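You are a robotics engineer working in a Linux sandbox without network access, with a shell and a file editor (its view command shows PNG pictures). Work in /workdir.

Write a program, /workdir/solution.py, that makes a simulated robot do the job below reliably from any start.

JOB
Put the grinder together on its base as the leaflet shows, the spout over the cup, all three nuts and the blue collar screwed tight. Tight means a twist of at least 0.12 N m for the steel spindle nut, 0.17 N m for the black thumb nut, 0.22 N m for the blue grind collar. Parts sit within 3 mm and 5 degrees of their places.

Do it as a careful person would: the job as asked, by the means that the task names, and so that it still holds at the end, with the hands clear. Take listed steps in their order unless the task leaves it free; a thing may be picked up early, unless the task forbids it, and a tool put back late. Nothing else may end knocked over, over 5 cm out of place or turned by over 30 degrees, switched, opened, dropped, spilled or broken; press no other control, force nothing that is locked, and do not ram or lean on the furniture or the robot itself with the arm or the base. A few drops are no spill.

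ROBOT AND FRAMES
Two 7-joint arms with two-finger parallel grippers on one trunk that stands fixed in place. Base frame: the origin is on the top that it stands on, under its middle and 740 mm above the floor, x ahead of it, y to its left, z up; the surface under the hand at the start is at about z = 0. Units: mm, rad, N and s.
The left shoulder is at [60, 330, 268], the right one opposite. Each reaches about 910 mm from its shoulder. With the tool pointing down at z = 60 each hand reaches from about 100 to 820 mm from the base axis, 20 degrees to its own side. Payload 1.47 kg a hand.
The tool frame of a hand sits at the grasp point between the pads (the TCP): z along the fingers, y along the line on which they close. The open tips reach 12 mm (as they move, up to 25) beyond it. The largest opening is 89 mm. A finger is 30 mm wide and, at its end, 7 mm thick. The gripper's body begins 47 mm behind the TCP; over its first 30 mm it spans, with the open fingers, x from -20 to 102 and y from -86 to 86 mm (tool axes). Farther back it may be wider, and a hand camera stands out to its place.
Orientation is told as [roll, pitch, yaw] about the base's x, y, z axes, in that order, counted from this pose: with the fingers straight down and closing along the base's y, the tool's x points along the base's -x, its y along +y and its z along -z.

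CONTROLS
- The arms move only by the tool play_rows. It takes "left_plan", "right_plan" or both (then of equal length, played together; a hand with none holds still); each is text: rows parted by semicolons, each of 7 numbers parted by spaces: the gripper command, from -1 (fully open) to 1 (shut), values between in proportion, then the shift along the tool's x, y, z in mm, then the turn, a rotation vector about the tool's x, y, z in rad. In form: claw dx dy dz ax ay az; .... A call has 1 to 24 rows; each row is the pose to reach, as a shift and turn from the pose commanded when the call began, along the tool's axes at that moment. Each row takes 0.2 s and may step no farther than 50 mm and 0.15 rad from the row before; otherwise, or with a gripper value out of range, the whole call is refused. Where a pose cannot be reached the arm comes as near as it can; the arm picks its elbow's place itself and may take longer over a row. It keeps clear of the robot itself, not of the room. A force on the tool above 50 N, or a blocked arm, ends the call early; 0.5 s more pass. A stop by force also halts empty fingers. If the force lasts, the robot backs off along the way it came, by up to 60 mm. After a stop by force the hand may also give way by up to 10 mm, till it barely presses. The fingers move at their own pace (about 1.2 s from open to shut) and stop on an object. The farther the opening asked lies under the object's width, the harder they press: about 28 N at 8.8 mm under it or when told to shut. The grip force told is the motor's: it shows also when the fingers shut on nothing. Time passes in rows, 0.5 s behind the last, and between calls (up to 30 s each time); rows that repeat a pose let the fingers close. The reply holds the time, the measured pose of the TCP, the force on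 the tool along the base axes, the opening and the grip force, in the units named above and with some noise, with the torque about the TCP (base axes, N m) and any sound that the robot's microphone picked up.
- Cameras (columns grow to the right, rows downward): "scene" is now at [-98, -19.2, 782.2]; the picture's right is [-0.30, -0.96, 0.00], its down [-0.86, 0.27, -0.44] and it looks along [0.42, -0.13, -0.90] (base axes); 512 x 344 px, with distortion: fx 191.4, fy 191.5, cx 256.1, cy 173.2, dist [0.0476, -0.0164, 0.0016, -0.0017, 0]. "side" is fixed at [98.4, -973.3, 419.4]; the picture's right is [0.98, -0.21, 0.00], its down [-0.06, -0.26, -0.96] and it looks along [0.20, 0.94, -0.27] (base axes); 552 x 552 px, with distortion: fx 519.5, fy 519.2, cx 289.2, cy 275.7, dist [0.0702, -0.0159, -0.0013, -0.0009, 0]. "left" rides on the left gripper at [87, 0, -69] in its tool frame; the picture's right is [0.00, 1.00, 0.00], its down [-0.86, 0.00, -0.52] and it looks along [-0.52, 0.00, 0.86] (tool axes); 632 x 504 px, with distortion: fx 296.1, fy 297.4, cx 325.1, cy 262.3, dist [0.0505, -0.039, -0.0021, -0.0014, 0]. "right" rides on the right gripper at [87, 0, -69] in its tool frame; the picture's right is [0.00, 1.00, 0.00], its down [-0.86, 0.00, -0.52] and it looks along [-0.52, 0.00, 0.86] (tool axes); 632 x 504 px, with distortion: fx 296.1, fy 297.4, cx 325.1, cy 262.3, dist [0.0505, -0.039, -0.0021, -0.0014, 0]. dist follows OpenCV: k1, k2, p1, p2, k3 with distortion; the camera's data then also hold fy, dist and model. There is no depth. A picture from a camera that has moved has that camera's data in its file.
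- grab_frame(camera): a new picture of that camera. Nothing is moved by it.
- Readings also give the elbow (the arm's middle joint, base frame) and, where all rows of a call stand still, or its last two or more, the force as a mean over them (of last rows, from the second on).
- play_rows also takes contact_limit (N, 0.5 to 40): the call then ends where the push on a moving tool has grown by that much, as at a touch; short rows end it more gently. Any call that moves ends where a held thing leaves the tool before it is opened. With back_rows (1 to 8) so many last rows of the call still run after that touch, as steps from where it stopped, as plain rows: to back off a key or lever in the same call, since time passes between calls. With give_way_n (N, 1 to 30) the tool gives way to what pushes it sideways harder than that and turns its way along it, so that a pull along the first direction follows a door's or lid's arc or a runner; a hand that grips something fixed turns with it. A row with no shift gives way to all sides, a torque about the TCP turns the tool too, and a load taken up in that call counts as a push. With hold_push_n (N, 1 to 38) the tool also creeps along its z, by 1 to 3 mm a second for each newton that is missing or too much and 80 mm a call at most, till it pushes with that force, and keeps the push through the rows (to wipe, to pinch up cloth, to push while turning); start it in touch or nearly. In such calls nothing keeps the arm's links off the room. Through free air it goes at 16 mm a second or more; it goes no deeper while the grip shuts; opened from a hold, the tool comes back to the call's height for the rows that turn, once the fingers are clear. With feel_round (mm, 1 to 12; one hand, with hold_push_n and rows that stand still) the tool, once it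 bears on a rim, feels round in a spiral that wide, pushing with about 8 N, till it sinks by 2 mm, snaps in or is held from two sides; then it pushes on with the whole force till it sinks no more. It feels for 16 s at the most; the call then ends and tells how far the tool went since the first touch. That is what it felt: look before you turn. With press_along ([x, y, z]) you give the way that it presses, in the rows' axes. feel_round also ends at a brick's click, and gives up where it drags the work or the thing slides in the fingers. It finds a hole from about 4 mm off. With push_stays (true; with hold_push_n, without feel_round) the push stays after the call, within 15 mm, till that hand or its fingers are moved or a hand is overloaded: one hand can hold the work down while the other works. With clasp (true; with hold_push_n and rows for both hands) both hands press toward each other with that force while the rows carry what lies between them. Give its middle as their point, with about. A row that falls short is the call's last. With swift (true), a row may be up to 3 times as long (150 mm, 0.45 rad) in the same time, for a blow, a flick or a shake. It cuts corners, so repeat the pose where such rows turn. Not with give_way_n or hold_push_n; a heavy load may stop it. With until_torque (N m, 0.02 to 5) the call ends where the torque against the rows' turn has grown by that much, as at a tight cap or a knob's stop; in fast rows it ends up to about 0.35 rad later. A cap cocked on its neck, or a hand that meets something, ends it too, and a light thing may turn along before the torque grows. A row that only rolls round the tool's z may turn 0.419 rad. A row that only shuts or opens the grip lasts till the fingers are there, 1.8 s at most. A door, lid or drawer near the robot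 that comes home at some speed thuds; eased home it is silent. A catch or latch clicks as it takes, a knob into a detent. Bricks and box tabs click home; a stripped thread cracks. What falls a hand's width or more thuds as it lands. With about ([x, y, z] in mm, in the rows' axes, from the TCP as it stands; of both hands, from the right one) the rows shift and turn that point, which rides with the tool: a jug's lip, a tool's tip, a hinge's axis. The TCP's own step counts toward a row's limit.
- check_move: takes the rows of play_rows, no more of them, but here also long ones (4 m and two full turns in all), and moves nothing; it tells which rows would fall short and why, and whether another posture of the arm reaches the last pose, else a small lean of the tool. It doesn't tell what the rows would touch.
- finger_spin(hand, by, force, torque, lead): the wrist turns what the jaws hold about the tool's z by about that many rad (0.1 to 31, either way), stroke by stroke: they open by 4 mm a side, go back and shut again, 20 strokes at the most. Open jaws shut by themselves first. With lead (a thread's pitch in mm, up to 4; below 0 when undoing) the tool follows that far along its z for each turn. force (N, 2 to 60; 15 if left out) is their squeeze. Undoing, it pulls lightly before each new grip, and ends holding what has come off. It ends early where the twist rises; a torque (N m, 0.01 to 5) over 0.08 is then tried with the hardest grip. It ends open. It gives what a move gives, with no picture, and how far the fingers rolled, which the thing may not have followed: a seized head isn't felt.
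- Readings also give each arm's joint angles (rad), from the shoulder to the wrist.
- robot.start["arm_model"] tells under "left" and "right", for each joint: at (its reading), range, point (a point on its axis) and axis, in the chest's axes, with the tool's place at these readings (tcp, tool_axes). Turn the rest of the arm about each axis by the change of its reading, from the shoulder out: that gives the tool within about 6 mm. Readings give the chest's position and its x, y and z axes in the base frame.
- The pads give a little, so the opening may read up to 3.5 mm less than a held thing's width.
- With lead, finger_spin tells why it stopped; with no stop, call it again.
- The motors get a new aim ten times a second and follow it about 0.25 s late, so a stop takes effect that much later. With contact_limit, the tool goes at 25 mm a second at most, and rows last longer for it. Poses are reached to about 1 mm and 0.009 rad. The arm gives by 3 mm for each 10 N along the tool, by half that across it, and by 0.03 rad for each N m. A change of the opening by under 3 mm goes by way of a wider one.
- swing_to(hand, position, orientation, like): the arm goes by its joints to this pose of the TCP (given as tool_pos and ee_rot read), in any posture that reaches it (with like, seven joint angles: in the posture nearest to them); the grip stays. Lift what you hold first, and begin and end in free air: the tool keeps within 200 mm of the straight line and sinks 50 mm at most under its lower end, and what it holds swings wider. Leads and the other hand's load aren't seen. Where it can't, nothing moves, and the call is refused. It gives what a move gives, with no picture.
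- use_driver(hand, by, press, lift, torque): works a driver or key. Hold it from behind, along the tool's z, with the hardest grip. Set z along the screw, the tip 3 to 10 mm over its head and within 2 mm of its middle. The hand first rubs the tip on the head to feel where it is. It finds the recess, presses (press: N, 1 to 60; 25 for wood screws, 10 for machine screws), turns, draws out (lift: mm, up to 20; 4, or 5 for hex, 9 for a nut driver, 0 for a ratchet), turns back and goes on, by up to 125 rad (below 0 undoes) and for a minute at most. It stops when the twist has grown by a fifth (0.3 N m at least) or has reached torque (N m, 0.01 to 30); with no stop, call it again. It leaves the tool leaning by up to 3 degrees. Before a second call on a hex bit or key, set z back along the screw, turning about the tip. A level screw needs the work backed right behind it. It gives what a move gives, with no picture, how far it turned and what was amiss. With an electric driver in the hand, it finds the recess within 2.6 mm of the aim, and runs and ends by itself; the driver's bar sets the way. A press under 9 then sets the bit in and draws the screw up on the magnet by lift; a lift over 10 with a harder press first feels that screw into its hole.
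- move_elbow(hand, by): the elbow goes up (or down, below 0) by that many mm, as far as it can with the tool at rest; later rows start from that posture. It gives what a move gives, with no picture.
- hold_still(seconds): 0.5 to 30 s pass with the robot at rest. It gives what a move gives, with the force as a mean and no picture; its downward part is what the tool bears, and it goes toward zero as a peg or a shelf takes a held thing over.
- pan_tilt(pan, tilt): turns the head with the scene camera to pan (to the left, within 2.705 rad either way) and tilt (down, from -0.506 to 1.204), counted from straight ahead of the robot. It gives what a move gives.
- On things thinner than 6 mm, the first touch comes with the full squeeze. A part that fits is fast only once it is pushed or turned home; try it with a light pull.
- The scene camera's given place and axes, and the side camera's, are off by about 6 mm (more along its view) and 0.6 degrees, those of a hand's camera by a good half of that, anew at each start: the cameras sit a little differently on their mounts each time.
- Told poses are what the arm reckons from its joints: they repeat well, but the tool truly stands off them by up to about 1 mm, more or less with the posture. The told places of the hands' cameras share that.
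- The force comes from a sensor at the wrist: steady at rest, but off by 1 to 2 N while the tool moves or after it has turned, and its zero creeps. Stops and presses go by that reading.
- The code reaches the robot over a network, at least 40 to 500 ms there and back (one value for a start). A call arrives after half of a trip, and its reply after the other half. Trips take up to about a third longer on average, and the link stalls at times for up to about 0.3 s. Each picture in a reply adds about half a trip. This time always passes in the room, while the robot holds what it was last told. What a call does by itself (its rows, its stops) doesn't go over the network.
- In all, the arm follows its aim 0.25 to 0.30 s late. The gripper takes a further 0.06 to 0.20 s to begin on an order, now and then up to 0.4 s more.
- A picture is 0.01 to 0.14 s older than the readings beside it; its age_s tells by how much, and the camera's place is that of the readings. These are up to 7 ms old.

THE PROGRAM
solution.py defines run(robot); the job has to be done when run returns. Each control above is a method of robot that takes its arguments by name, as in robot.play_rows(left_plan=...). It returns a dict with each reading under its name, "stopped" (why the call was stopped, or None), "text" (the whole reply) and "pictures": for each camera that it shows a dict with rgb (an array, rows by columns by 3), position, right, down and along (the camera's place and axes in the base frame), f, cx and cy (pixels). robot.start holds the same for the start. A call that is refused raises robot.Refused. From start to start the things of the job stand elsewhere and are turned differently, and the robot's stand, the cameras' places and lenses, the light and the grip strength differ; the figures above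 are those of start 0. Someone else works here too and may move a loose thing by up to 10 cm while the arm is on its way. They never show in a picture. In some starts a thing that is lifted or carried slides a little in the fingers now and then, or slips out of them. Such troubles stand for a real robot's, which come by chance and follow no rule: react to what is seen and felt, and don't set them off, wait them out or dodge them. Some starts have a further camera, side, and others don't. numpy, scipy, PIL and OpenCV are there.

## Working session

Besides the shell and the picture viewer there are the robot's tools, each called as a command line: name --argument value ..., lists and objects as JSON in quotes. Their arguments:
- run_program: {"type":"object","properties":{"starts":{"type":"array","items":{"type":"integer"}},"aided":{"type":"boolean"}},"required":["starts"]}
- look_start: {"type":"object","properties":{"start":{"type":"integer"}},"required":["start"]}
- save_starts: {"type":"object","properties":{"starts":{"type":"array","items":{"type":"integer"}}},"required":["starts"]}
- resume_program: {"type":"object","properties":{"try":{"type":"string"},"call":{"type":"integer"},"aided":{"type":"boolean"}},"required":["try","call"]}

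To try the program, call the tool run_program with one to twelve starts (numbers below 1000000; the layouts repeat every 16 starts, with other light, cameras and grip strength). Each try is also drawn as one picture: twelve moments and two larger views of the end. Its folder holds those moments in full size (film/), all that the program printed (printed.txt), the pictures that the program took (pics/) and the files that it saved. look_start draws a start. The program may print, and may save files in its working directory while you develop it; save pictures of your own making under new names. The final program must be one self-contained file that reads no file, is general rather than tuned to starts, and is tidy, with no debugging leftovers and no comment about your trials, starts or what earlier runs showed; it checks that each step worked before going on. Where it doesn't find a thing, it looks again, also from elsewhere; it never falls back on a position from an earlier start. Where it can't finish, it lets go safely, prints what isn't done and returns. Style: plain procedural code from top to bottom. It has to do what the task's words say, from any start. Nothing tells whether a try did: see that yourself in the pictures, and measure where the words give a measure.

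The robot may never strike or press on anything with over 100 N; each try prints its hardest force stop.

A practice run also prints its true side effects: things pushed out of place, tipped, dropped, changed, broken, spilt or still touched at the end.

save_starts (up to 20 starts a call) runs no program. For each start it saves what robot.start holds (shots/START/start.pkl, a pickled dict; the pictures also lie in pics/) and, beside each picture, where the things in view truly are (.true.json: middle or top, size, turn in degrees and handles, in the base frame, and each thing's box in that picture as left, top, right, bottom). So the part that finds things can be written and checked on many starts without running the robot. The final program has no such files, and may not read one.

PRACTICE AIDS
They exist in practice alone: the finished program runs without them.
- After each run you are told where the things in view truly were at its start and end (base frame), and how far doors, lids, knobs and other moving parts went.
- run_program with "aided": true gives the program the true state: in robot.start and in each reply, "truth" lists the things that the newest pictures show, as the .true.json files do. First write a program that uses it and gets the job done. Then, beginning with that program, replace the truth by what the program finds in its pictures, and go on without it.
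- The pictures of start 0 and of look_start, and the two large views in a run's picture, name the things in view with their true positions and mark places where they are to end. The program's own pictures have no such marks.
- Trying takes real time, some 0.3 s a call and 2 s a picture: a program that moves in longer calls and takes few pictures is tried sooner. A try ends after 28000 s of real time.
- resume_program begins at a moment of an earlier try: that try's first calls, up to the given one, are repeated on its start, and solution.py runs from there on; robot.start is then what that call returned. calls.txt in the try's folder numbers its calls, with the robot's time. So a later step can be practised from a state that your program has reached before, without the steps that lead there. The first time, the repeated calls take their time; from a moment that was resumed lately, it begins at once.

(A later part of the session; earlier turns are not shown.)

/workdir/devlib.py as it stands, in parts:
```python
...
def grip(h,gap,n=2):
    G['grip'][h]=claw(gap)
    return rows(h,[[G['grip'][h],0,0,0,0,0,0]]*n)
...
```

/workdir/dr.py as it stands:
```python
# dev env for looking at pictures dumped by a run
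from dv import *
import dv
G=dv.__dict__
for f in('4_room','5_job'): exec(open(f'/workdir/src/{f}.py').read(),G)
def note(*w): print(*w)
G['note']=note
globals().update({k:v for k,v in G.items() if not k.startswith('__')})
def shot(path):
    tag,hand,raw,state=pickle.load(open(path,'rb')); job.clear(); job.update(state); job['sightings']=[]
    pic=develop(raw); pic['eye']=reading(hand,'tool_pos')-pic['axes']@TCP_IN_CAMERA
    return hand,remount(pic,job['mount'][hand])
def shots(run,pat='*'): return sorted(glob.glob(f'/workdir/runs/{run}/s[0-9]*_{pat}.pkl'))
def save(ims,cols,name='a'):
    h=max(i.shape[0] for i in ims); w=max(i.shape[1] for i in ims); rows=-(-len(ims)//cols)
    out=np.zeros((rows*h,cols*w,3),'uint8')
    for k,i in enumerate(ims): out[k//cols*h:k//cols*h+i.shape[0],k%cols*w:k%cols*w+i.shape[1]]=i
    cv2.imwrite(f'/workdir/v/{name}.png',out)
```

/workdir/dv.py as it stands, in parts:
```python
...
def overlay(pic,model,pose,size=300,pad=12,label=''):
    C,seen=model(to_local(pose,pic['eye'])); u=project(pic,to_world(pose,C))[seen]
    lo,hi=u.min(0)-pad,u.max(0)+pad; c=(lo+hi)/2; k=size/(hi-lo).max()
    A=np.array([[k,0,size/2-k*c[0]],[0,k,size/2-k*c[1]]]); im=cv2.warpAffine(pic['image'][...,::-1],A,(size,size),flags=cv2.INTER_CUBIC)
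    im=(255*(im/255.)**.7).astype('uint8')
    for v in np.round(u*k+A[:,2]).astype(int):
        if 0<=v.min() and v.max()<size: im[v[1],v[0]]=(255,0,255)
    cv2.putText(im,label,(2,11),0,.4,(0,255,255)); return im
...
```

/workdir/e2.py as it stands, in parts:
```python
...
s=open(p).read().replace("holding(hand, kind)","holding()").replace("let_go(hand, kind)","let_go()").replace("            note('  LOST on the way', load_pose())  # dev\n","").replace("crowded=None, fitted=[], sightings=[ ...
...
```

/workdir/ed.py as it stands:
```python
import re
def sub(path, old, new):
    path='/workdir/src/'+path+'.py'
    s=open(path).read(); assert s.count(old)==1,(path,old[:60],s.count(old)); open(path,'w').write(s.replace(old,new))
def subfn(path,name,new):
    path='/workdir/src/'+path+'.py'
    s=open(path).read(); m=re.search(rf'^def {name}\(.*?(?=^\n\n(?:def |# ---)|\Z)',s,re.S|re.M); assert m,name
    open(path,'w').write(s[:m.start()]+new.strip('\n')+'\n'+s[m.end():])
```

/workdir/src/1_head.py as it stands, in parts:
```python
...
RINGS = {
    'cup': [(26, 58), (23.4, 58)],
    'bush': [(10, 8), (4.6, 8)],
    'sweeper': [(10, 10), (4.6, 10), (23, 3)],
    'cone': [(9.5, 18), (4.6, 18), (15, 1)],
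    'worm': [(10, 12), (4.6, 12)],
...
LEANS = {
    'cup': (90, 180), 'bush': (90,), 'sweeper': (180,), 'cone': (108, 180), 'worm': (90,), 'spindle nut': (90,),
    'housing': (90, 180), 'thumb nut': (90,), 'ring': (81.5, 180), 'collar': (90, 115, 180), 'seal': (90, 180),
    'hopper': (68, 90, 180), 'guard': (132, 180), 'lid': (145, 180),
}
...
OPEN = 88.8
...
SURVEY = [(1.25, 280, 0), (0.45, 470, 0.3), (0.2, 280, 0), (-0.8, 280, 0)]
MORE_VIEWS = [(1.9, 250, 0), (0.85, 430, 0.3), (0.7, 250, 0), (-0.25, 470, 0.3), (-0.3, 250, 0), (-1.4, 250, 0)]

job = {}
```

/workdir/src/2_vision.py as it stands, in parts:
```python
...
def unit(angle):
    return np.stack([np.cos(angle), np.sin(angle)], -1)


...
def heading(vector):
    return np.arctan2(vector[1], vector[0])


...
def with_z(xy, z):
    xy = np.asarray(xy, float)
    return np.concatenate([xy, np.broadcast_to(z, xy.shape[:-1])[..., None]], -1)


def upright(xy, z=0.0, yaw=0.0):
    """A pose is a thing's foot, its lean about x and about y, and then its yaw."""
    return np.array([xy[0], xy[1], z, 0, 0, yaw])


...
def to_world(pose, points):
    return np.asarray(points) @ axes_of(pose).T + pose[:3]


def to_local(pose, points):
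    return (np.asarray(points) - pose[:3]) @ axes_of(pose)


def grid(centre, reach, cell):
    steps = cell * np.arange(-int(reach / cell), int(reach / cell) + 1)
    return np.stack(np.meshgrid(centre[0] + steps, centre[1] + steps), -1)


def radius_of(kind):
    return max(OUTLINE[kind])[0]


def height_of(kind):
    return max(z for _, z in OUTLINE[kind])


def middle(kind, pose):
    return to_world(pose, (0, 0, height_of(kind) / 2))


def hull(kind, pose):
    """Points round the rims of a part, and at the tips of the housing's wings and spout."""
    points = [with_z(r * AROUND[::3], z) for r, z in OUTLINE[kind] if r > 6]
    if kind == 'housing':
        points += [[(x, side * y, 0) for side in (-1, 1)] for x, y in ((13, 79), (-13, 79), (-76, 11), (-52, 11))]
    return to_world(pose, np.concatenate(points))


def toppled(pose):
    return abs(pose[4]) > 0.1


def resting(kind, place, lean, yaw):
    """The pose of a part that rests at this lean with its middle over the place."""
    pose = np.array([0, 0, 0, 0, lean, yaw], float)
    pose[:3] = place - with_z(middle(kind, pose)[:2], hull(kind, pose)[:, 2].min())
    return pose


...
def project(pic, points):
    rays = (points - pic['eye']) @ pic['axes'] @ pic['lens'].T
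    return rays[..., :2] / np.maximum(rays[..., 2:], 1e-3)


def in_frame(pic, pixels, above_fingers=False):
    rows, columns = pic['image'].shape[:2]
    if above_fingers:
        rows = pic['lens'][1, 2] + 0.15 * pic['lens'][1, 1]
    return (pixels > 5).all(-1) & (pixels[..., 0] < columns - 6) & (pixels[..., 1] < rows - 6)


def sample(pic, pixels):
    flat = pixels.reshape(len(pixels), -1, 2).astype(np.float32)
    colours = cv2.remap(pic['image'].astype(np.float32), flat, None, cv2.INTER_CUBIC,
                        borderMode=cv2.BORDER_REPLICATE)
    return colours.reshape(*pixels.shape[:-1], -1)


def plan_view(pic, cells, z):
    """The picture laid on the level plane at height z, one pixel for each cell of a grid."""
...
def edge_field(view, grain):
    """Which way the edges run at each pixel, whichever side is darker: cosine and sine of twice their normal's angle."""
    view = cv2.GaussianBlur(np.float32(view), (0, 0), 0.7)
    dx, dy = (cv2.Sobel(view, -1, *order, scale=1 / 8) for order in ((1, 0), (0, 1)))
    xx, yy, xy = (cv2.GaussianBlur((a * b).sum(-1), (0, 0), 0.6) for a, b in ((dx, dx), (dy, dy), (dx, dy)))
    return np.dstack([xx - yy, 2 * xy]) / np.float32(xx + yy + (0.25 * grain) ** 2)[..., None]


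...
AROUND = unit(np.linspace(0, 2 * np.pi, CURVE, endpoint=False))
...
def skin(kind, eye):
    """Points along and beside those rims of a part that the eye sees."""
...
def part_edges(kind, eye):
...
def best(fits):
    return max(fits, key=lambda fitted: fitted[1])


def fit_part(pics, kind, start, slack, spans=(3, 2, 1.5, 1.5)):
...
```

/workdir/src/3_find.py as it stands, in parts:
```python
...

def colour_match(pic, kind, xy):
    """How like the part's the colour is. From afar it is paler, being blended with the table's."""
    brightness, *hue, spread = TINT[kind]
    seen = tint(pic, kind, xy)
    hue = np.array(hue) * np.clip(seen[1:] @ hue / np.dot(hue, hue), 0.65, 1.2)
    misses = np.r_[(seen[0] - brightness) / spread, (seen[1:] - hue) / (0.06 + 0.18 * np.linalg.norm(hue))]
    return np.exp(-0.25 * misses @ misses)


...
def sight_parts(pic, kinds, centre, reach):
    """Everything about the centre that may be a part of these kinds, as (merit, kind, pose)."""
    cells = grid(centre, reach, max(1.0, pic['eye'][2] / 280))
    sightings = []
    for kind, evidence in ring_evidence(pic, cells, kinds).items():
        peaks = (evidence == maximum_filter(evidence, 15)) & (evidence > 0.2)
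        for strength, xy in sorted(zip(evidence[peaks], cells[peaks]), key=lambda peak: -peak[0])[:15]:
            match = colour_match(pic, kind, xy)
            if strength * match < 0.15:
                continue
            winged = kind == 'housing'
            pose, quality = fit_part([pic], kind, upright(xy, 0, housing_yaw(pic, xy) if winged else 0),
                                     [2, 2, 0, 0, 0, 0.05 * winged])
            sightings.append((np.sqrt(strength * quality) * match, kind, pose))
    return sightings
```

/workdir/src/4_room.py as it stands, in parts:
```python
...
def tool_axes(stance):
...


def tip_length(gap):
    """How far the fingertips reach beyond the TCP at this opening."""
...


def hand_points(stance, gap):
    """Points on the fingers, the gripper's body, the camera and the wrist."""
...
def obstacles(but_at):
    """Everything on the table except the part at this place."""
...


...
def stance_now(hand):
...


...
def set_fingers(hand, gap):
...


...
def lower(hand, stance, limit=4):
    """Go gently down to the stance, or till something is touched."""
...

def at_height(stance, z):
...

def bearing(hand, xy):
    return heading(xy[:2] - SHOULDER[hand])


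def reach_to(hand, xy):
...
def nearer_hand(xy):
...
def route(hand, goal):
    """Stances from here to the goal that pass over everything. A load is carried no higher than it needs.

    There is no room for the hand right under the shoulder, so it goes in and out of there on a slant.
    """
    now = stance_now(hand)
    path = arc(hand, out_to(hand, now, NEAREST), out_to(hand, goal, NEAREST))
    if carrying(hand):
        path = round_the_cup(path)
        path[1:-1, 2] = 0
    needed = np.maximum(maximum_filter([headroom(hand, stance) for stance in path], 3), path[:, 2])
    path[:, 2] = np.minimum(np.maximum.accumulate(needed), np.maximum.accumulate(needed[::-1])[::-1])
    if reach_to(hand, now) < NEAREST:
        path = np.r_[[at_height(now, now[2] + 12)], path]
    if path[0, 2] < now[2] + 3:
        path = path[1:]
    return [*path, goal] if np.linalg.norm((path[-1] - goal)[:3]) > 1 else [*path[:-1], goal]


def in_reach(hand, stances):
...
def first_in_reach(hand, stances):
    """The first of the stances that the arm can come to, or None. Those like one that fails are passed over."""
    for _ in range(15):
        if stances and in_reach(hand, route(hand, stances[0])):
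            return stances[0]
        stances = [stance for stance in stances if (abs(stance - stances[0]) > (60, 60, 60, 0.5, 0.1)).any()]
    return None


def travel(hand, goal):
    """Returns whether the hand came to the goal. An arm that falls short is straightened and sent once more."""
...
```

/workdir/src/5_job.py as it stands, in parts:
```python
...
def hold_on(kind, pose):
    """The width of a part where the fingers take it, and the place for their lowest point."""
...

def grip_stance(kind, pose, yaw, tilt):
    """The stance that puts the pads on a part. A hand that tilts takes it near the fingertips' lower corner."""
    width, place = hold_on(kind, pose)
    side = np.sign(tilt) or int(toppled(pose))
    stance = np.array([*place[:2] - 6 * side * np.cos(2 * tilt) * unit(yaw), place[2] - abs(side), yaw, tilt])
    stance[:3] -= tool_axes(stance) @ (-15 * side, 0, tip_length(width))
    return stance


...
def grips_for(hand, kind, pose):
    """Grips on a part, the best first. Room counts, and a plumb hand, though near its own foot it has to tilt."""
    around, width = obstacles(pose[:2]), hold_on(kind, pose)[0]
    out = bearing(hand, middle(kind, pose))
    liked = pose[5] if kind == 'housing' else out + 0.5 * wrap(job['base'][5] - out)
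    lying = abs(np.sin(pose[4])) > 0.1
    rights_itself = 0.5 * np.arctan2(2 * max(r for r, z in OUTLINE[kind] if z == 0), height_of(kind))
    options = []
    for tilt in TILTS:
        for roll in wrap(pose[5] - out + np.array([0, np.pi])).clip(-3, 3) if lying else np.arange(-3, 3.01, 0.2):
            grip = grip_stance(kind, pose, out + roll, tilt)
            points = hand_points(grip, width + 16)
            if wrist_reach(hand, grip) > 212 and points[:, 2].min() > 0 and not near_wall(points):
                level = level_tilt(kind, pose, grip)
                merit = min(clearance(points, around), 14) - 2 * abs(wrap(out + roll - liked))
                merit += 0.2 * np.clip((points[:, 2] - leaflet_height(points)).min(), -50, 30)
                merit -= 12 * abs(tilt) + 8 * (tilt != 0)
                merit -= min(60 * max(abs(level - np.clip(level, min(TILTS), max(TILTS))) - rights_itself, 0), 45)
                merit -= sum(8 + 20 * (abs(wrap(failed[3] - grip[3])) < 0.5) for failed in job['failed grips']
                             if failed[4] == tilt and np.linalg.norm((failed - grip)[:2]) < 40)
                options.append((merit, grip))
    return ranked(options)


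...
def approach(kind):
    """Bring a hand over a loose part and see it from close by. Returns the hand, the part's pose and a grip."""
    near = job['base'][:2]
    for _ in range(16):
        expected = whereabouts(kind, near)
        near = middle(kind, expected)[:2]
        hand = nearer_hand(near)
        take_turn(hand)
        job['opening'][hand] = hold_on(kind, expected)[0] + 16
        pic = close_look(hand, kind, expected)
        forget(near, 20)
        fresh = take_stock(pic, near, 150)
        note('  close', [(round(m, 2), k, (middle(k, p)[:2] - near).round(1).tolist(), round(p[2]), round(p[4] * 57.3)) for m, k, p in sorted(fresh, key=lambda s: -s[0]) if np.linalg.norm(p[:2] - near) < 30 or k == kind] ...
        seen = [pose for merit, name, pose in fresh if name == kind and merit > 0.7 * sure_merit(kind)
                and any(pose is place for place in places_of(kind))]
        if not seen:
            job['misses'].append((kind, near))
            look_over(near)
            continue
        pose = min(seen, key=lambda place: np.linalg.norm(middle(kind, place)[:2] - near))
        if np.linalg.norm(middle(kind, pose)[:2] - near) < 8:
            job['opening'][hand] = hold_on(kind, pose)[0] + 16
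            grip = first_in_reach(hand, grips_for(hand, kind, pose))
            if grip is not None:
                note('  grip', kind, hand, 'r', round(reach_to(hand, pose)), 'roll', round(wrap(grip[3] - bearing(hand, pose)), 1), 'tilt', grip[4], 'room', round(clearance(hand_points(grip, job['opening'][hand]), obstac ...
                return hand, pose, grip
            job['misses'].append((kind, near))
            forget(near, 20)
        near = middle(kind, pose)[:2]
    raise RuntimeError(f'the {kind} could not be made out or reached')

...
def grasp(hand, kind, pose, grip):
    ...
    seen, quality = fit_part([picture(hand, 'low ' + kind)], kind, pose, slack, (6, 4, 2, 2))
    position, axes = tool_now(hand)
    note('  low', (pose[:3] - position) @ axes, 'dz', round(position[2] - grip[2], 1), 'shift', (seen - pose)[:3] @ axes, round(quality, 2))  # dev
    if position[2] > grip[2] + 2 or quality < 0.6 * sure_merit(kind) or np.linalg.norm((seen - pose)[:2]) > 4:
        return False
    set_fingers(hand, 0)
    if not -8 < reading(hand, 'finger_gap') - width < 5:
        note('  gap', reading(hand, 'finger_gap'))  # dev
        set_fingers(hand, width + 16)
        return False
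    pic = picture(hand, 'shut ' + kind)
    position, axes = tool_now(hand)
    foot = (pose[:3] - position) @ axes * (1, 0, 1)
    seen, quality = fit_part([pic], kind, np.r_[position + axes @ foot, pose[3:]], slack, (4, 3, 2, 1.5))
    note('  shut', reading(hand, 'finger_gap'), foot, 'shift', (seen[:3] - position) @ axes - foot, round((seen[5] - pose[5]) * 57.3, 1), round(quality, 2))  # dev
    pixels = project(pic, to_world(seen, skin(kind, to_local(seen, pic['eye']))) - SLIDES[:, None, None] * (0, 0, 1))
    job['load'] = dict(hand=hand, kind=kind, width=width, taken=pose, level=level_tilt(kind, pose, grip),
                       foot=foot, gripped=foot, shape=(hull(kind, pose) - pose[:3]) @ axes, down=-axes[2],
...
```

View /workdir/v/a.png

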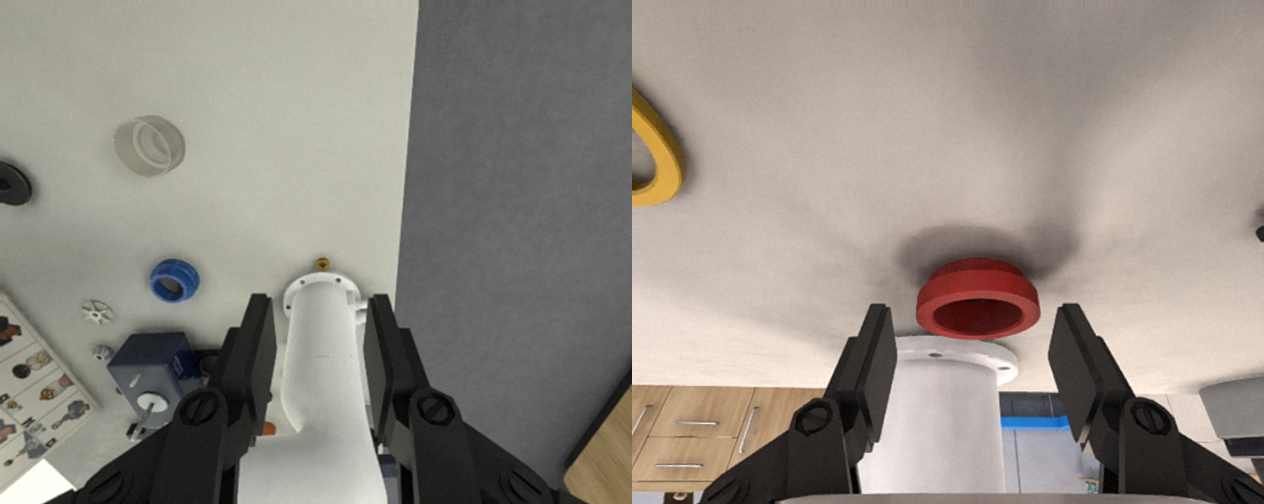

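```bash
cd /workdir; cat > e5.py <<'E'
from ed import *
sub('1_head',"MORE_VIEWS = [(1.9, 250, 0)","MORE_VIEWS = [(1.65, 250, 0)")
sub('4_room',"        path = np.r_[[at_height(now, now[2] + 12)], path]\n    if path[0, 2] < now[2] + 3:\n","        path = np.r_[[drawn_back(now, 25)], path]\n    elif path[0, 2] < now[2] + 3:\n")
sub('4_room','''def bearing(hand, xy):''','''def drawn_back(stance, by):
    return np.r_[stance[:3] - by * tool_axes(stance)[:, 2], stance[3:]]


def bearing(hand, xy):''')
sub('4_room',"""    for _ in range(15):
        if stances and in_reach(hand, route(hand, stances[0])):""","""    for _ in range(25):
        if stances and in_reach(hand, route(hand, drawn_back(stances[0], 25)) + [drawn_back(stances[0], 5)]):""")
sub('5_job','''def grip_stance(kind''','''def opening_for(kind, pose):
    """Close by an arm's foot the fingers have to open wide, to pass on either side of it."""
    return OPEN if reach_to(nearer_hand(pose), pose) < 112 else min(hold_on(kind, pose)[0] + 16, OPEN)


def grip_stance(kind''')
sub('5_job',"around, width = obstacles(pose[:2]), hold_on(kind, pose)[0]","around, gap = obstacles(pose[:2]), opening_for(kind, pose)")
sub('5_job',"points = hand_points(grip, width + 16)","points = hand_points(grip, gap)")
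sub('5_job',"job['opening'][hand] = hold_on(kind, expected)[0] + 16","job['opening'][hand] = opening_for(kind, expected)")
sub('5_job',"            job['opening'][hand] = hold_on(kind, pose)[0] + 16\n","")
sub('5_job','''    width, place = hold_on(kind, pose)
    travel(hand, at_height(grip, grip[2] + hull(kind, pose)[:, 2].max() - place[2] + 10))
    for _ in range(2):
        if stance_now(hand)[2] > grip[2] + 2:
            lower(hand, grip)
''','''    width = hold_on(kind, pose)[0]
    job['opening'][hand] = opening_for(kind, pose)
    depth = tip_length(width) - ((hull(kind, pose) - grip[:3]) @ tool_axes(grip)[:, 2]).min()
    travel(hand, drawn_back(grip, depth + 10))
    for _ in range(2):
        if np.linalg.norm((stance_now(hand) - grip)[:3]) > 2.5:
            lower(hand, grip)
''')
sub('5_job',"        set_fingers(hand, width + 16)\n","        set_fingers(hand, opening_for(kind, pose))\n        job['misses'].append((kind, middle(kind, pose)[:2]))\n")
# ---- find
subfn('3_find','tint','''
def tint(pic, kind, pose):
    """The colour of a part against the table round it: brightness, redness and blueness, as logarithms."""
    radius, z = RINGS[kind][0]
    face = skin(kind, to_local(pose, pic['eye'])) if toppled(pose) else with_z((radius - 2) * AROUND, z)
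    face = sample(pic, project(pic, to_world(pose, face)))
    table = np.concatenate([(radius_of(kind) + pose[2] + gap) * AROUND for gap in (15, 30, 45)])
    table = sample(pic, project(pic, with_z(middle(kind, pose)[:2] + table, 0)))
    table = table[np.argsort(table.min(-1))[len(table) // 2:-len(table) // 6]]
    red, green, blue = np.log((np.median(face, 0) + 8) / (np.median(table, 0) + 8))
    return np.array([green, red - green, blue - green])
''')
sub('3_find',"def colour_match(pic, kind, xy):","def colour_match(pic, kind, pose):")
sub('3_find',"seen = tint(pic, kind, xy)","seen = tint(pic, kind, pose)\n    spread += 0.2 * toppled(pose)")
sub('3_find',"match = colour_match(pic, kind, xy)","match = colour_match(pic, kind, upright(xy))")
open('/workdir/src/3_find.py','a').write('''

def busy_spots(pic, kind, centre, reach):
    """The places about the centre where edges crowd together on the scale of a part, the busiest first."""
    cells, z = grid(centre, reach, 1.5), height_of(kind) / 2
    framed = in_frame(pic, project(pic, with_z(cells, z)), True)
    edges = np.linalg.norm(edge_field(plan_view(pic, cells, z), 3 * pic['grain']), axis=-1) * framed
    busy = cv2.GaussianBlur(edges, (0, 0), 0.5 * radius_of(kind))
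    peaks = (busy == maximum_filter(busy, 9)) & (busy > 1.5 * np.median(busy[framed]))
    return cells[peaks][np.argsort(-busy[peaks])]


def sight_resting(pic, kind, place, reach, leans):
    """The best match near a place for a part that rests there at each of these leans, as (merit, kind, pose)."""
    pixel = np.linalg.norm(pic['eye'] - place) / pic['lens'][0, 0]
    field = dict(image=cv2.GaussianBlur(edge_field(pic['image'], pic['grain']), (0, 0), 0.6 / pixel))
    shifts = with_z(grid((0, 0), reach, 1.5), 0).reshape(-1, 1, 3)
    sightings = []
    for lean in np.radians(leans):
        turns = kind == 'housing' or np.sin(lean) > 0.1
        trials = []
        for yaw in np.linspace(0, 2 * np.pi, 40 if turns else 1, endpoint=False):
            pose = resting(kind, place, lean, yaw)
            curves, seen = part_edges(kind, to_local(pose, pic['eye']))
            points = to_world(pose, curves)
            along = np.gradient(project(pic, points), axis=1)[seen][::3]
            waves = -unit(2 * heading(along.T)) * np.linalg.norm(along, axis=1, keepdims=True)
            scores = sample(field, project(pic, points[seen][::3] + shifts)).reshape(len(shifts), -1) @ waves.ravel()
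            trials.append((pose + np.r_[shifts[scores.argmax(), 0], 0, 0, 0], scores.max() / np.linalg.norm(waves, axis=1).sum()))
        pose, strength = best(trials)
        pose, quality = fit_part([pic], kind, pose, [2, 2, 0, 0, 0, 0.08 * turns])
        sightings.append((np.sqrt(max(strength, 0) * quality) * colour_match(pic, kind, pose), kind, pose))
        if 'DBG' in job: job['DBG'].append((strength, quality, colour_match(pic, kind, pose), tint(pic, kind, pose)))  # dev
    return sightings
''')
E
python3 e5.py; cat > t_fall.py <<'E'
from dr import *
import sys,collections
ims=[]; t0=time.time(); n=0
for path in sorted(glob.glob('runs/019_*/s*_fallen_*.pkl')):
    hand,pic=shot(path); kind,taken,at,xy,t=job['dropped']; c=np.array(t['centre'])
    if len(sys.argv)>1 and kind not in sys.argv[1].split(','): continue
    floor=78.7 if c[2]>78 else 0
    if np.linalg.norm(c[:2]-at[:2])>150 and kind=='thumb nut': continue
    job['DBG']=[]; leans=(0,*LEANS[kind]); S=sight_resting(pic,kind,np.r_[c[:2]+(4,-3),floor],0.5*radius_of(kind)+6,leans); n+=1
    k=int(np.argmax([s[0] for s in S])); m,_,p=S[k]; tl=t['tilt']
    if 180 not in LEANS[kind] and tl>170: tl=0
    ok=abs(leans[k]-tl)<13 and np.linalg.norm(middle(kind,p)[:2]-c[:2])<(4 if kind!='housing' else 25)
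    if not ok or tl or floor: print('ok ' if ok else 'BAD',os.path.relpath(path,'runs')[9:-4].ljust(28),'tilt',tl,'z',c[2],'d',np.linalg.norm(middle(kind,p)[:2]-c[:2]).round(1),' | '.join(f'{l}: {s[0]:.2f} ({d[0]:.2f} {d[1]:.2f} {d[2]:.2f})' for l,s,d in zip(leans,S,job['DBG'])))
    if not ok or (tl and len(sys.argv)>1): ims.append(overlay(pic,lambda e:part_edges(kind,e),p,200,25,f'{kind} {tl} {leans[k]} {m:.2f}'))
print(n,(time.time()-t0)/n)
if ims: save(ims,7)
E
python3 t_fall.py
```

```text
ok  1/s024_fallen_cup            tilt 90 z 26.0 d 0.5 0: 0.27 (0.42 0.34 0.71) | 90: 0.69 (0.69 0.72 0.98) | 180: 0.35 (0.58 0.38 0.74)
BAD 1/s041_fallen_sweeper        tilt 16 z 11.0 d 0.9 0: 0.51 (0.54 0.50 0.99) | 180: 0.51 (0.70 0.62 0.77)
ok  1/s056_fallen_worm           tilt 90 z 11.0 d 0.6 0: 0.34 (0.51 0.38 0.78) | 90: 0.63 (0.71 0.63 0.94)
ok  1/s094_fallen_thumb_nut      tilt 0 z 86.0 d 0.4 0: 0.56 (0.60 0.59 0.94) | 90: 0.16 (0.47 0.43 0.36)
ok  1/s100_fallen_ring           tilt 180 z 19.0 d 0.8 0: 0.50 (0.69 0.37 0.98) | 81.5: 0.41 (0.57 0.30 1.00) | 180: 0.55 (0.77 0.53 0.85)
ok  1/s112_fallen_seal           tilt 0 z 86.0 d 0.1 0: 0.86 (0.91 0.82 0.99) | 90: 0.04 (0.43 0.34 0.11) | 180: 0.55 (0.70 0.44 1.00)
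ok  1/s126_fallen_guard          tilt 0 z 97.0 d 1.1 0: 0.60 (0.70 0.54 0.97) | 132: 0.42 (0.59 0.30 0.99) | 180: 0.53 (0.71 0.40 0.99)
ok  10/s027_fallen_cup           tilt 90 z 26.0 d 0.7 0: 0.17 (0.40 0.35 0.46) | 90: 0.69 (0.77 0.69 0.95) | 180: 0.13 (0.40 0.32 0.37)
ok  10/s036_fallen_bush          tilt 0 z 82.0 d 0.9 0: 0.79 (0.94 0.71 0.97) | 90: 0.00 (0.63 0.50 0.01)
ok  10/s138_fallen_hopper        tilt 69 z 29.0 d 0.6 0: 0.23 (0.20 0.28 0.98) | 68: 0.39 (0.33 0.48 0.99) | 90: 0.37 (0.37 0.37 0.99) | 180: 0.24 (0.20 0.28 0.99)
BAD 10/s147_fallen_guard         tilt 95 z 24.0 d 25.8 0: 0.00 (0.29 0.25 0.00) | 132: 0.00 (0.40 0.27 0.00) | 180: 0.00 (0.35 0.29 0.00)
ok  10/s153_fallen_lid           tilt 180 z 13.0 d 0.9 0: 0.45 (0.67 0.35 0.92) | 145: 0.57 (0.85 0.51 0.86) | 180: 0.72 (0.95 0.58 0.97)
BAD 12/s036_fallen_sweeper       tilt 29 z 15.0 d 4.2 0: 0.45 (0.47 0.49 0.95) | 180: 0.55 (0.71 0.49 0.94)
BAD 12/s042_fallen_cone          tilt 119 z 14.0 d 6.6 0: 0.26 (0.34 0.31 0.81) | 108: 0.37 (0.45 0.42 0.86) | 180: 0.31 (0.43 0.32 0.84)
BAD 12/s048_fallen_worm          tilt 45 z 11.0 d 0.8 0: 0.33 (0.49 0.37 0.77) | 90: 0.00 (0.52 0.41 0.00)
BAD 12/s057_fallen_spindle_nut   tilt 0 z 85.0 d 3.3 0: 0.44 (0.75 0.60 0.65) | 90: 0.46 (0.47 0.46 0.99)
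BAD 12/s063_fallen_housing       tilt 0 z 28.0 d 21.3 0: 0.22 (0.58 0.34 0.49) | 90: 0.25 (0.47 0.27 0.72) | 180: 0.18 (0.51 0.33 0.44)
ok  12/s087_fallen_collar        tilt 180 z 16.0 d 1.1 0: 0.22 (0.75 0.31 0.45) | 90: 0.15 (0.35 0.28 0.47) | 115: 0.39 (0.60 0.32 0.90) | 180: 0.57 (0.86 0.64 0.78)
ok  12/s096_fallen_seal          tilt 0 z 92.0 d 2.3 0: 0.55 (0.84 0.36 1.00) | 90: 0.04 (0.36 0.28 0.11) | 180: 0.41 (0.65 0.25 1.00)
BAD 12/s104_fallen_hopper        tilt 90 z 29.0 d 7.7 0: 0.19 (0.17 0.24 0.98) | 68: 0.16 (0.27 0.27 0.60) | 90: 0.30 (0.36 0.25 1.00) | 180: 0.20 (0.20 0.20 1.00)
ok  13/s024_fallen_cup           tilt 90 z 26.0 d 0.8 0: 0.17 (0.37 0.26 0.56) | 90: 0.69 (0.76 0.76 0.91) | 180: 0.32 (0.37 0.28 0.99)
ok  13/s048_fallen_worm          tilt 0 z 84.0 d 0.9 0: 0.65 (0.79 0.58 0.96) | 90: 0.24 (0.54 0.44 0.50)
ok  13/s070_fallen_thumb_nut     tilt 90 z 12.0 d 0.7 0: 0.50 (0.61 0.42 1.00) | 90: 0.58 (0.66 0.56 0.96)
ok  13/s085_fallen_ring          tilt 82 z 26.0 d 0.3 0: 0.09 (0.43 0.28 0.26) | 81.5: 0.71 (0.68 0.80 0.97) | 180: 0.32 (0.33 0.34 0.97)
BAD 13/s097_fallen_seal          tilt 22 z 24.0 d 4.2 0: 0.52 (0.86 0.33 0.98) | 90: 0.31 (0.54 0.22 0.91) | 180: 0.44 (0.74 0.35 0.87)
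BAD 13/s106_fallen_hopper        tilt 91 z 29.0 d 7.4 0: 0.21 (0.19 0.24 0.99) | 68: 0.23 (0.39 0.27 0.72) | 90: 0.34 (0.49 0.29 0.90) | 180: 0.20 (0.20 0.23 0.96)
BAD 14/s069_fallen_cone          tilt 119 z 14.0 d 14.0 0: 0.26 (0.37 0.36 0.72) | 108: 0.36 (0.43 0.41 0.87) | 180: 0.34 (0.45 0.38 0.82)
BAD 14/s093_fallen_housing       tilt 130 z 30.0 d 19.1 0: 0.27 (0.40 0.29 0.79) | 90: 0.32 (0.47 0.37 0.77) | 180: 0.31 (0.41 0.34 0.83)
ok  14/s111_fallen_ring          tilt 180 z 19.0 d 1.0 0: 0.19 (0.78 0.40 0.35) | 81.5: 0.36 (0.60 0.32 0.83) | 180: 0.61 (0.89 0.50 0.92)
ok  14/s117_fallen_collar        tilt 180 z 16.0 d 0.5 0: 0.17 (0.84 0.29 0.35) | 90: 0.27 (0.35 0.22 1.00) | 115: 0.34 (0.49 0.29 0.91) | 180: 0.70 (0.91 0.73 0.85)
ok  14/s129_fallen_hopper        tilt 180 z 34.0 d 0.8 0: 0.31 (0.42 0.26 0.94) | 68: 0.22 (0.24 0.21 0.99) | 90: 0.20 (0.23 0.18 1.00) | 180: 0.50 (0.62 0.41 0.99)
ok  14/s135_fallen_guard         tilt 0 z 91.0 d 0.7 0: 0.75 (0.88 0.67 0.98) | 132: 0.34 (0.60 0.25 0.89) | 180: 0.52 (0.71 0.46 0.91)
ok  14/s141_fallen_lid           tilt 0 z 91.0 d 0.5 0: 0.60 (0.78 0.63 0.86) | 145: 0.31 (0.53 0.24 0.87) | 180: 0.46 (0.61 0.46 0.87)
ok  2/s023_fallen_cup            tilt 90 z 26.0 d 0.9 0: 0.25 (0.29 0.25 0.92) | 90: 0.62 (0.61 0.63 1.00) | 180: 0.30 (0.35 0.26 0.99)
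ok  2/s032_fallen_bush           tilt 0 z 82.0 d 0.4 0: 0.81 (0.92 0.72 1.00) | 90: 0.00 (0.47 0.26 0.00)
ok  2/s053_fallen_worm           tilt 0 z 84.0 d 0.5 0: 0.73 (0.85 0.64 0.99) | 90: 0.42 (0.51 0.49 0.84)
ok  2/s079_fallen_thumb_nut      tilt 0 z 86.0 d 0.2 0: 0.58 (0.60 0.61 0.96) | 90: 0.15 (0.51 0.40 0.33)
ok  2/s085_fallen_ring           tilt 82 z 27.0 d 0.9 0: 0.31 (0.31 0.30 1.00) | 81.5: 0.65 (0.73 0.75 0.89) | 180: 0.31 (0.35 0.34 0.91)
ok  2/s097_fallen_seal           tilt 90 z 25.0 d 1.2 0: 0.01 (0.28 0.26 0.02) | 90: 0.79 (0.87 0.75 0.98) | 180: 0.02 (0.29 0.30 0.08)
BAD 2/s103_fallen_hopper         tilt 69 z 29.0 d 15.8 0: 0.15 (0.12 0.19 0.99) | 68: 0.23 (0.25 0.22 1.00) | 90: 0.29 (0.31 0.27 1.00) | 180: 0.18 (0.16 0.21 0.99)
ok  2/s109_fallen_guard          tilt 133 z 12.0 d 0.8 0: 0.45 (0.64 0.33 1.00) | 132: 0.71 (0.77 0.66 0.99) | 180: 0.48 (0.68 0.34 1.00)
ok  3/s033_fallen_bush           tilt 0 z 82.0 d 0.4 0: 0.76 (0.93 0.64 0.99) | 90: 0.00 (0.43 0.26 0.00)
BAD 3/s045_fallen_cone           tilt 14 z 91.0 d 0.7 0: 0.47 (0.63 0.50 0.83) | 108: 0.38 (0.47 0.38 0.89) | 180: 0.24 (0.54 0.40 0.52)
BAD 3/s063_fallen_housing        tilt 76 z 56.0 d 3.8 0: 0.23 (0.28 0.25 0.86) | 90: 0.29 (0.56 0.34 0.68) | 180: 0.17 (0.28 0.27 0.62)
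ok  3/s075_fallen_thumb_nut      tilt 0 z 86.0 d 0.2 0: 0.50 (0.52 0.51 0.97) | 90: 0.20 (0.46 0.34 0.51)
ok  3/s084_fallen_ring           tilt 82 z 26.0 d 1.0 0: 0.16 (0.32 0.28 0.53) | 81.5: 0.60 (0.60 0.68 0.94) | 180: 0.33 (0.34 0.33 1.00)
BAD 3/s130_fallen_hopper         tilt 10 z 36.0 d 2.0 0: 0.28 (0.45 0.29 0.77) | 68: 0.25 (0.28 0.26 0.92) | 90: 0.25 (0.33 0.26 0.86) | 180: 0.33 (0.47 0.32 0.86)
ok  3/s143_fallen_guard          tilt 133 z 12.0 d 0.8 0: 0.08 (0.22 0.37 0.28) | 132: 0.69 (0.72 0.66 0.99) | 180: 0.10 (0.29 0.35 0.30)
ok  4/s056_fallen_cone           tilt 12 z 90.0 d 2.3 0: 0.46 (0.57 0.47 0.89) | 108: 0.14 (0.55 0.42 0.28) | 180: 0.21 (0.41 0.30 0.59)
BAD 4/s062_fallen_worm           tilt 90 z 11.0 d 5.5 0: 0.25 (0.28 0.35 0.78) | 90: 0.05 (0.54 0.40 0.12)
ok  4/s074_fallen_housing        tilt 0 z 106.0 d 21.7 0: 0.67 (0.85 0.63 0.92) | 90: 0.21 (0.46 0.22 0.66) | 180: 0.31 (0.65 0.35 0.65)
BAD 4/s083_fallen_thumb_nut      tilt 80 z 23.0 d 1.6 0: 0.00 (0.38 0.30 0.00) | 90: 0.00 (0.53 0.39 0.00)
BAD 4/s089_fallen_thumb_nut      tilt 77 z 22.0 d 15.6 0: 0.00 (0.36 0.34 0.00) | 90: 0.00 (0.37 0.32 0.00)
ok  4/s095_fallen_ring           tilt 82 z 27.0 d 1.4 0: 0.46 (0.58 0.38 0.98) | 81.5: 0.66 (0.69 0.71 0.95) | 180: 0.44 (0.55 0.39 0.94)
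BAD 4/s121_fallen_hopper         tilt 16 z 148.0 d 6.7 0: 0.28 (0.62 0.26 0.70) | 68: 0.21 (0.33 0.28 0.69) | 90: 0.25 (0.41 0.29 0.73) | 180: 0.31 (0.63 0.28 0.73)
ok  5/s030_fallen_bush           tilt 0 z 82.0 d 0.5 0: 0.76 (0.91 0.67 0.98) | 90: 0.05 (0.46 0.48 0.11)
BAD 5/s039_fallen_sweeper        tilt 0 z 37.0 d 11.3 0: 0.05 (0.34 0.42 0.13) | 180: 0.25 (0.44 0.39 0.60)
BAD 5/s060_fallen_spindle_nut    tilt 0 z 91.0 d 4.2 0: 0.51 (0.56 0.55 0.92) | 90: 0.55 (0.52 0.61 0.98)
ok  5/s085_fallen_thumb_nut      tilt 0 z 86.0 d 0.8 0: 0.56 (0.60 0.54 0.99) | 90: 0.23 (0.40 0.39 0.59)
ok  5/s091_fallen_ring           tilt 180 z 19.0 d 1.1 0: 0.12 (0.69 0.41 0.22) | 81.5: 0.46 (0.55 0.40 0.98) | 180: 0.61 (0.87 0.57 0.87)
ok  5/s098_fallen_collar         tilt 180 z 16.0 d 0.6 0: 0.20 (0.81 0.32 0.40) | 90: 0.18 (0.34 0.29 0.59) | 115: 0.34 (0.50 0.29 0.89) | 180: 0.69 (0.89 0.77 0.83)
BAD 5/s104_fallen_seal           tilt 22 z 99.0 d 3.0 0: 0.51 (0.76 0.38 0.95) | 90: 0.37 (0.43 0.32 1.00) | 180: 0.48 (0.69 0.34 1.00)
ok  5/s133_fallen_hopper         tilt 69 z 29.0 d 0.7 0: 0.20 (0.23 0.21 0.91) | 68: 0.43 (0.48 0.49 0.90) | 90: 0.30 (0.40 0.27 0.93) | 180: 0.22 (0.26 0.25 0.84)
BAD 6/s024_fallen_cup            tilt 0 z 45.0 d 9.4 0: 0.13 (0.78 0.35 0.25) | 90: 0.42 (0.58 0.37 0.91) | 180: 0.28 (0.93 0.40 0.46)
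ok  6/s047_fallen_sweeper        tilt 180 z 5.0 d 1.5 0: 0.76 (0.87 0.69 0.98) | 180: 0.88 (0.96 0.88 0.96)
ok  6/s053_fallen_cone           tilt 180 z 9.0 d 0.8 0: 0.34 (0.39 0.31 0.97) | 108: 0.41 (0.44 0.40 0.98) | 180: 0.64 (0.71 0.63 0.96)
ok  6/s100_fallen_thumb_nut      tilt 90 z 12.0 d 0.9 0: 0.43 (0.47 0.48 0.92) | 90: 0.44 (0.48 0.47 0.92)
BAD 6/s106_fallen_thumb_nut      tilt 90 z 21.0 d 5.2 0: 0.12 (0.38 0.44 0.30) | 90: 0.58 (0.68 0.59 0.92)
BAD 6/s130_fallen_seal           tilt 45 z 97.0 d 3.6 0: 0.45 (0.66 0.31 1.00) | 90: 0.33 (0.45 0.25 0.98) | 180: 0.39 (0.57 0.27 0.99)
ok  6/s136_fallen_hopper         tilt 0 z 112.0 d 0.9 0: 0.41 (0.69 0.51 0.69) | 68: 0.19 (0.27 0.26 0.73) | 90: 0.19 (0.36 0.27 0.63) | 180: 0.20 (0.53 0.30 0.48)
BAD 6/s142_fallen_guard          tilt 41 z 103.0 d 13.5 0: 0.43 (0.65 0.36 0.87) | 132: 0.57 (0.71 0.46 1.00) | 180: 0.48 (0.71 0.36 0.95)
132 0.3986706029285084
```

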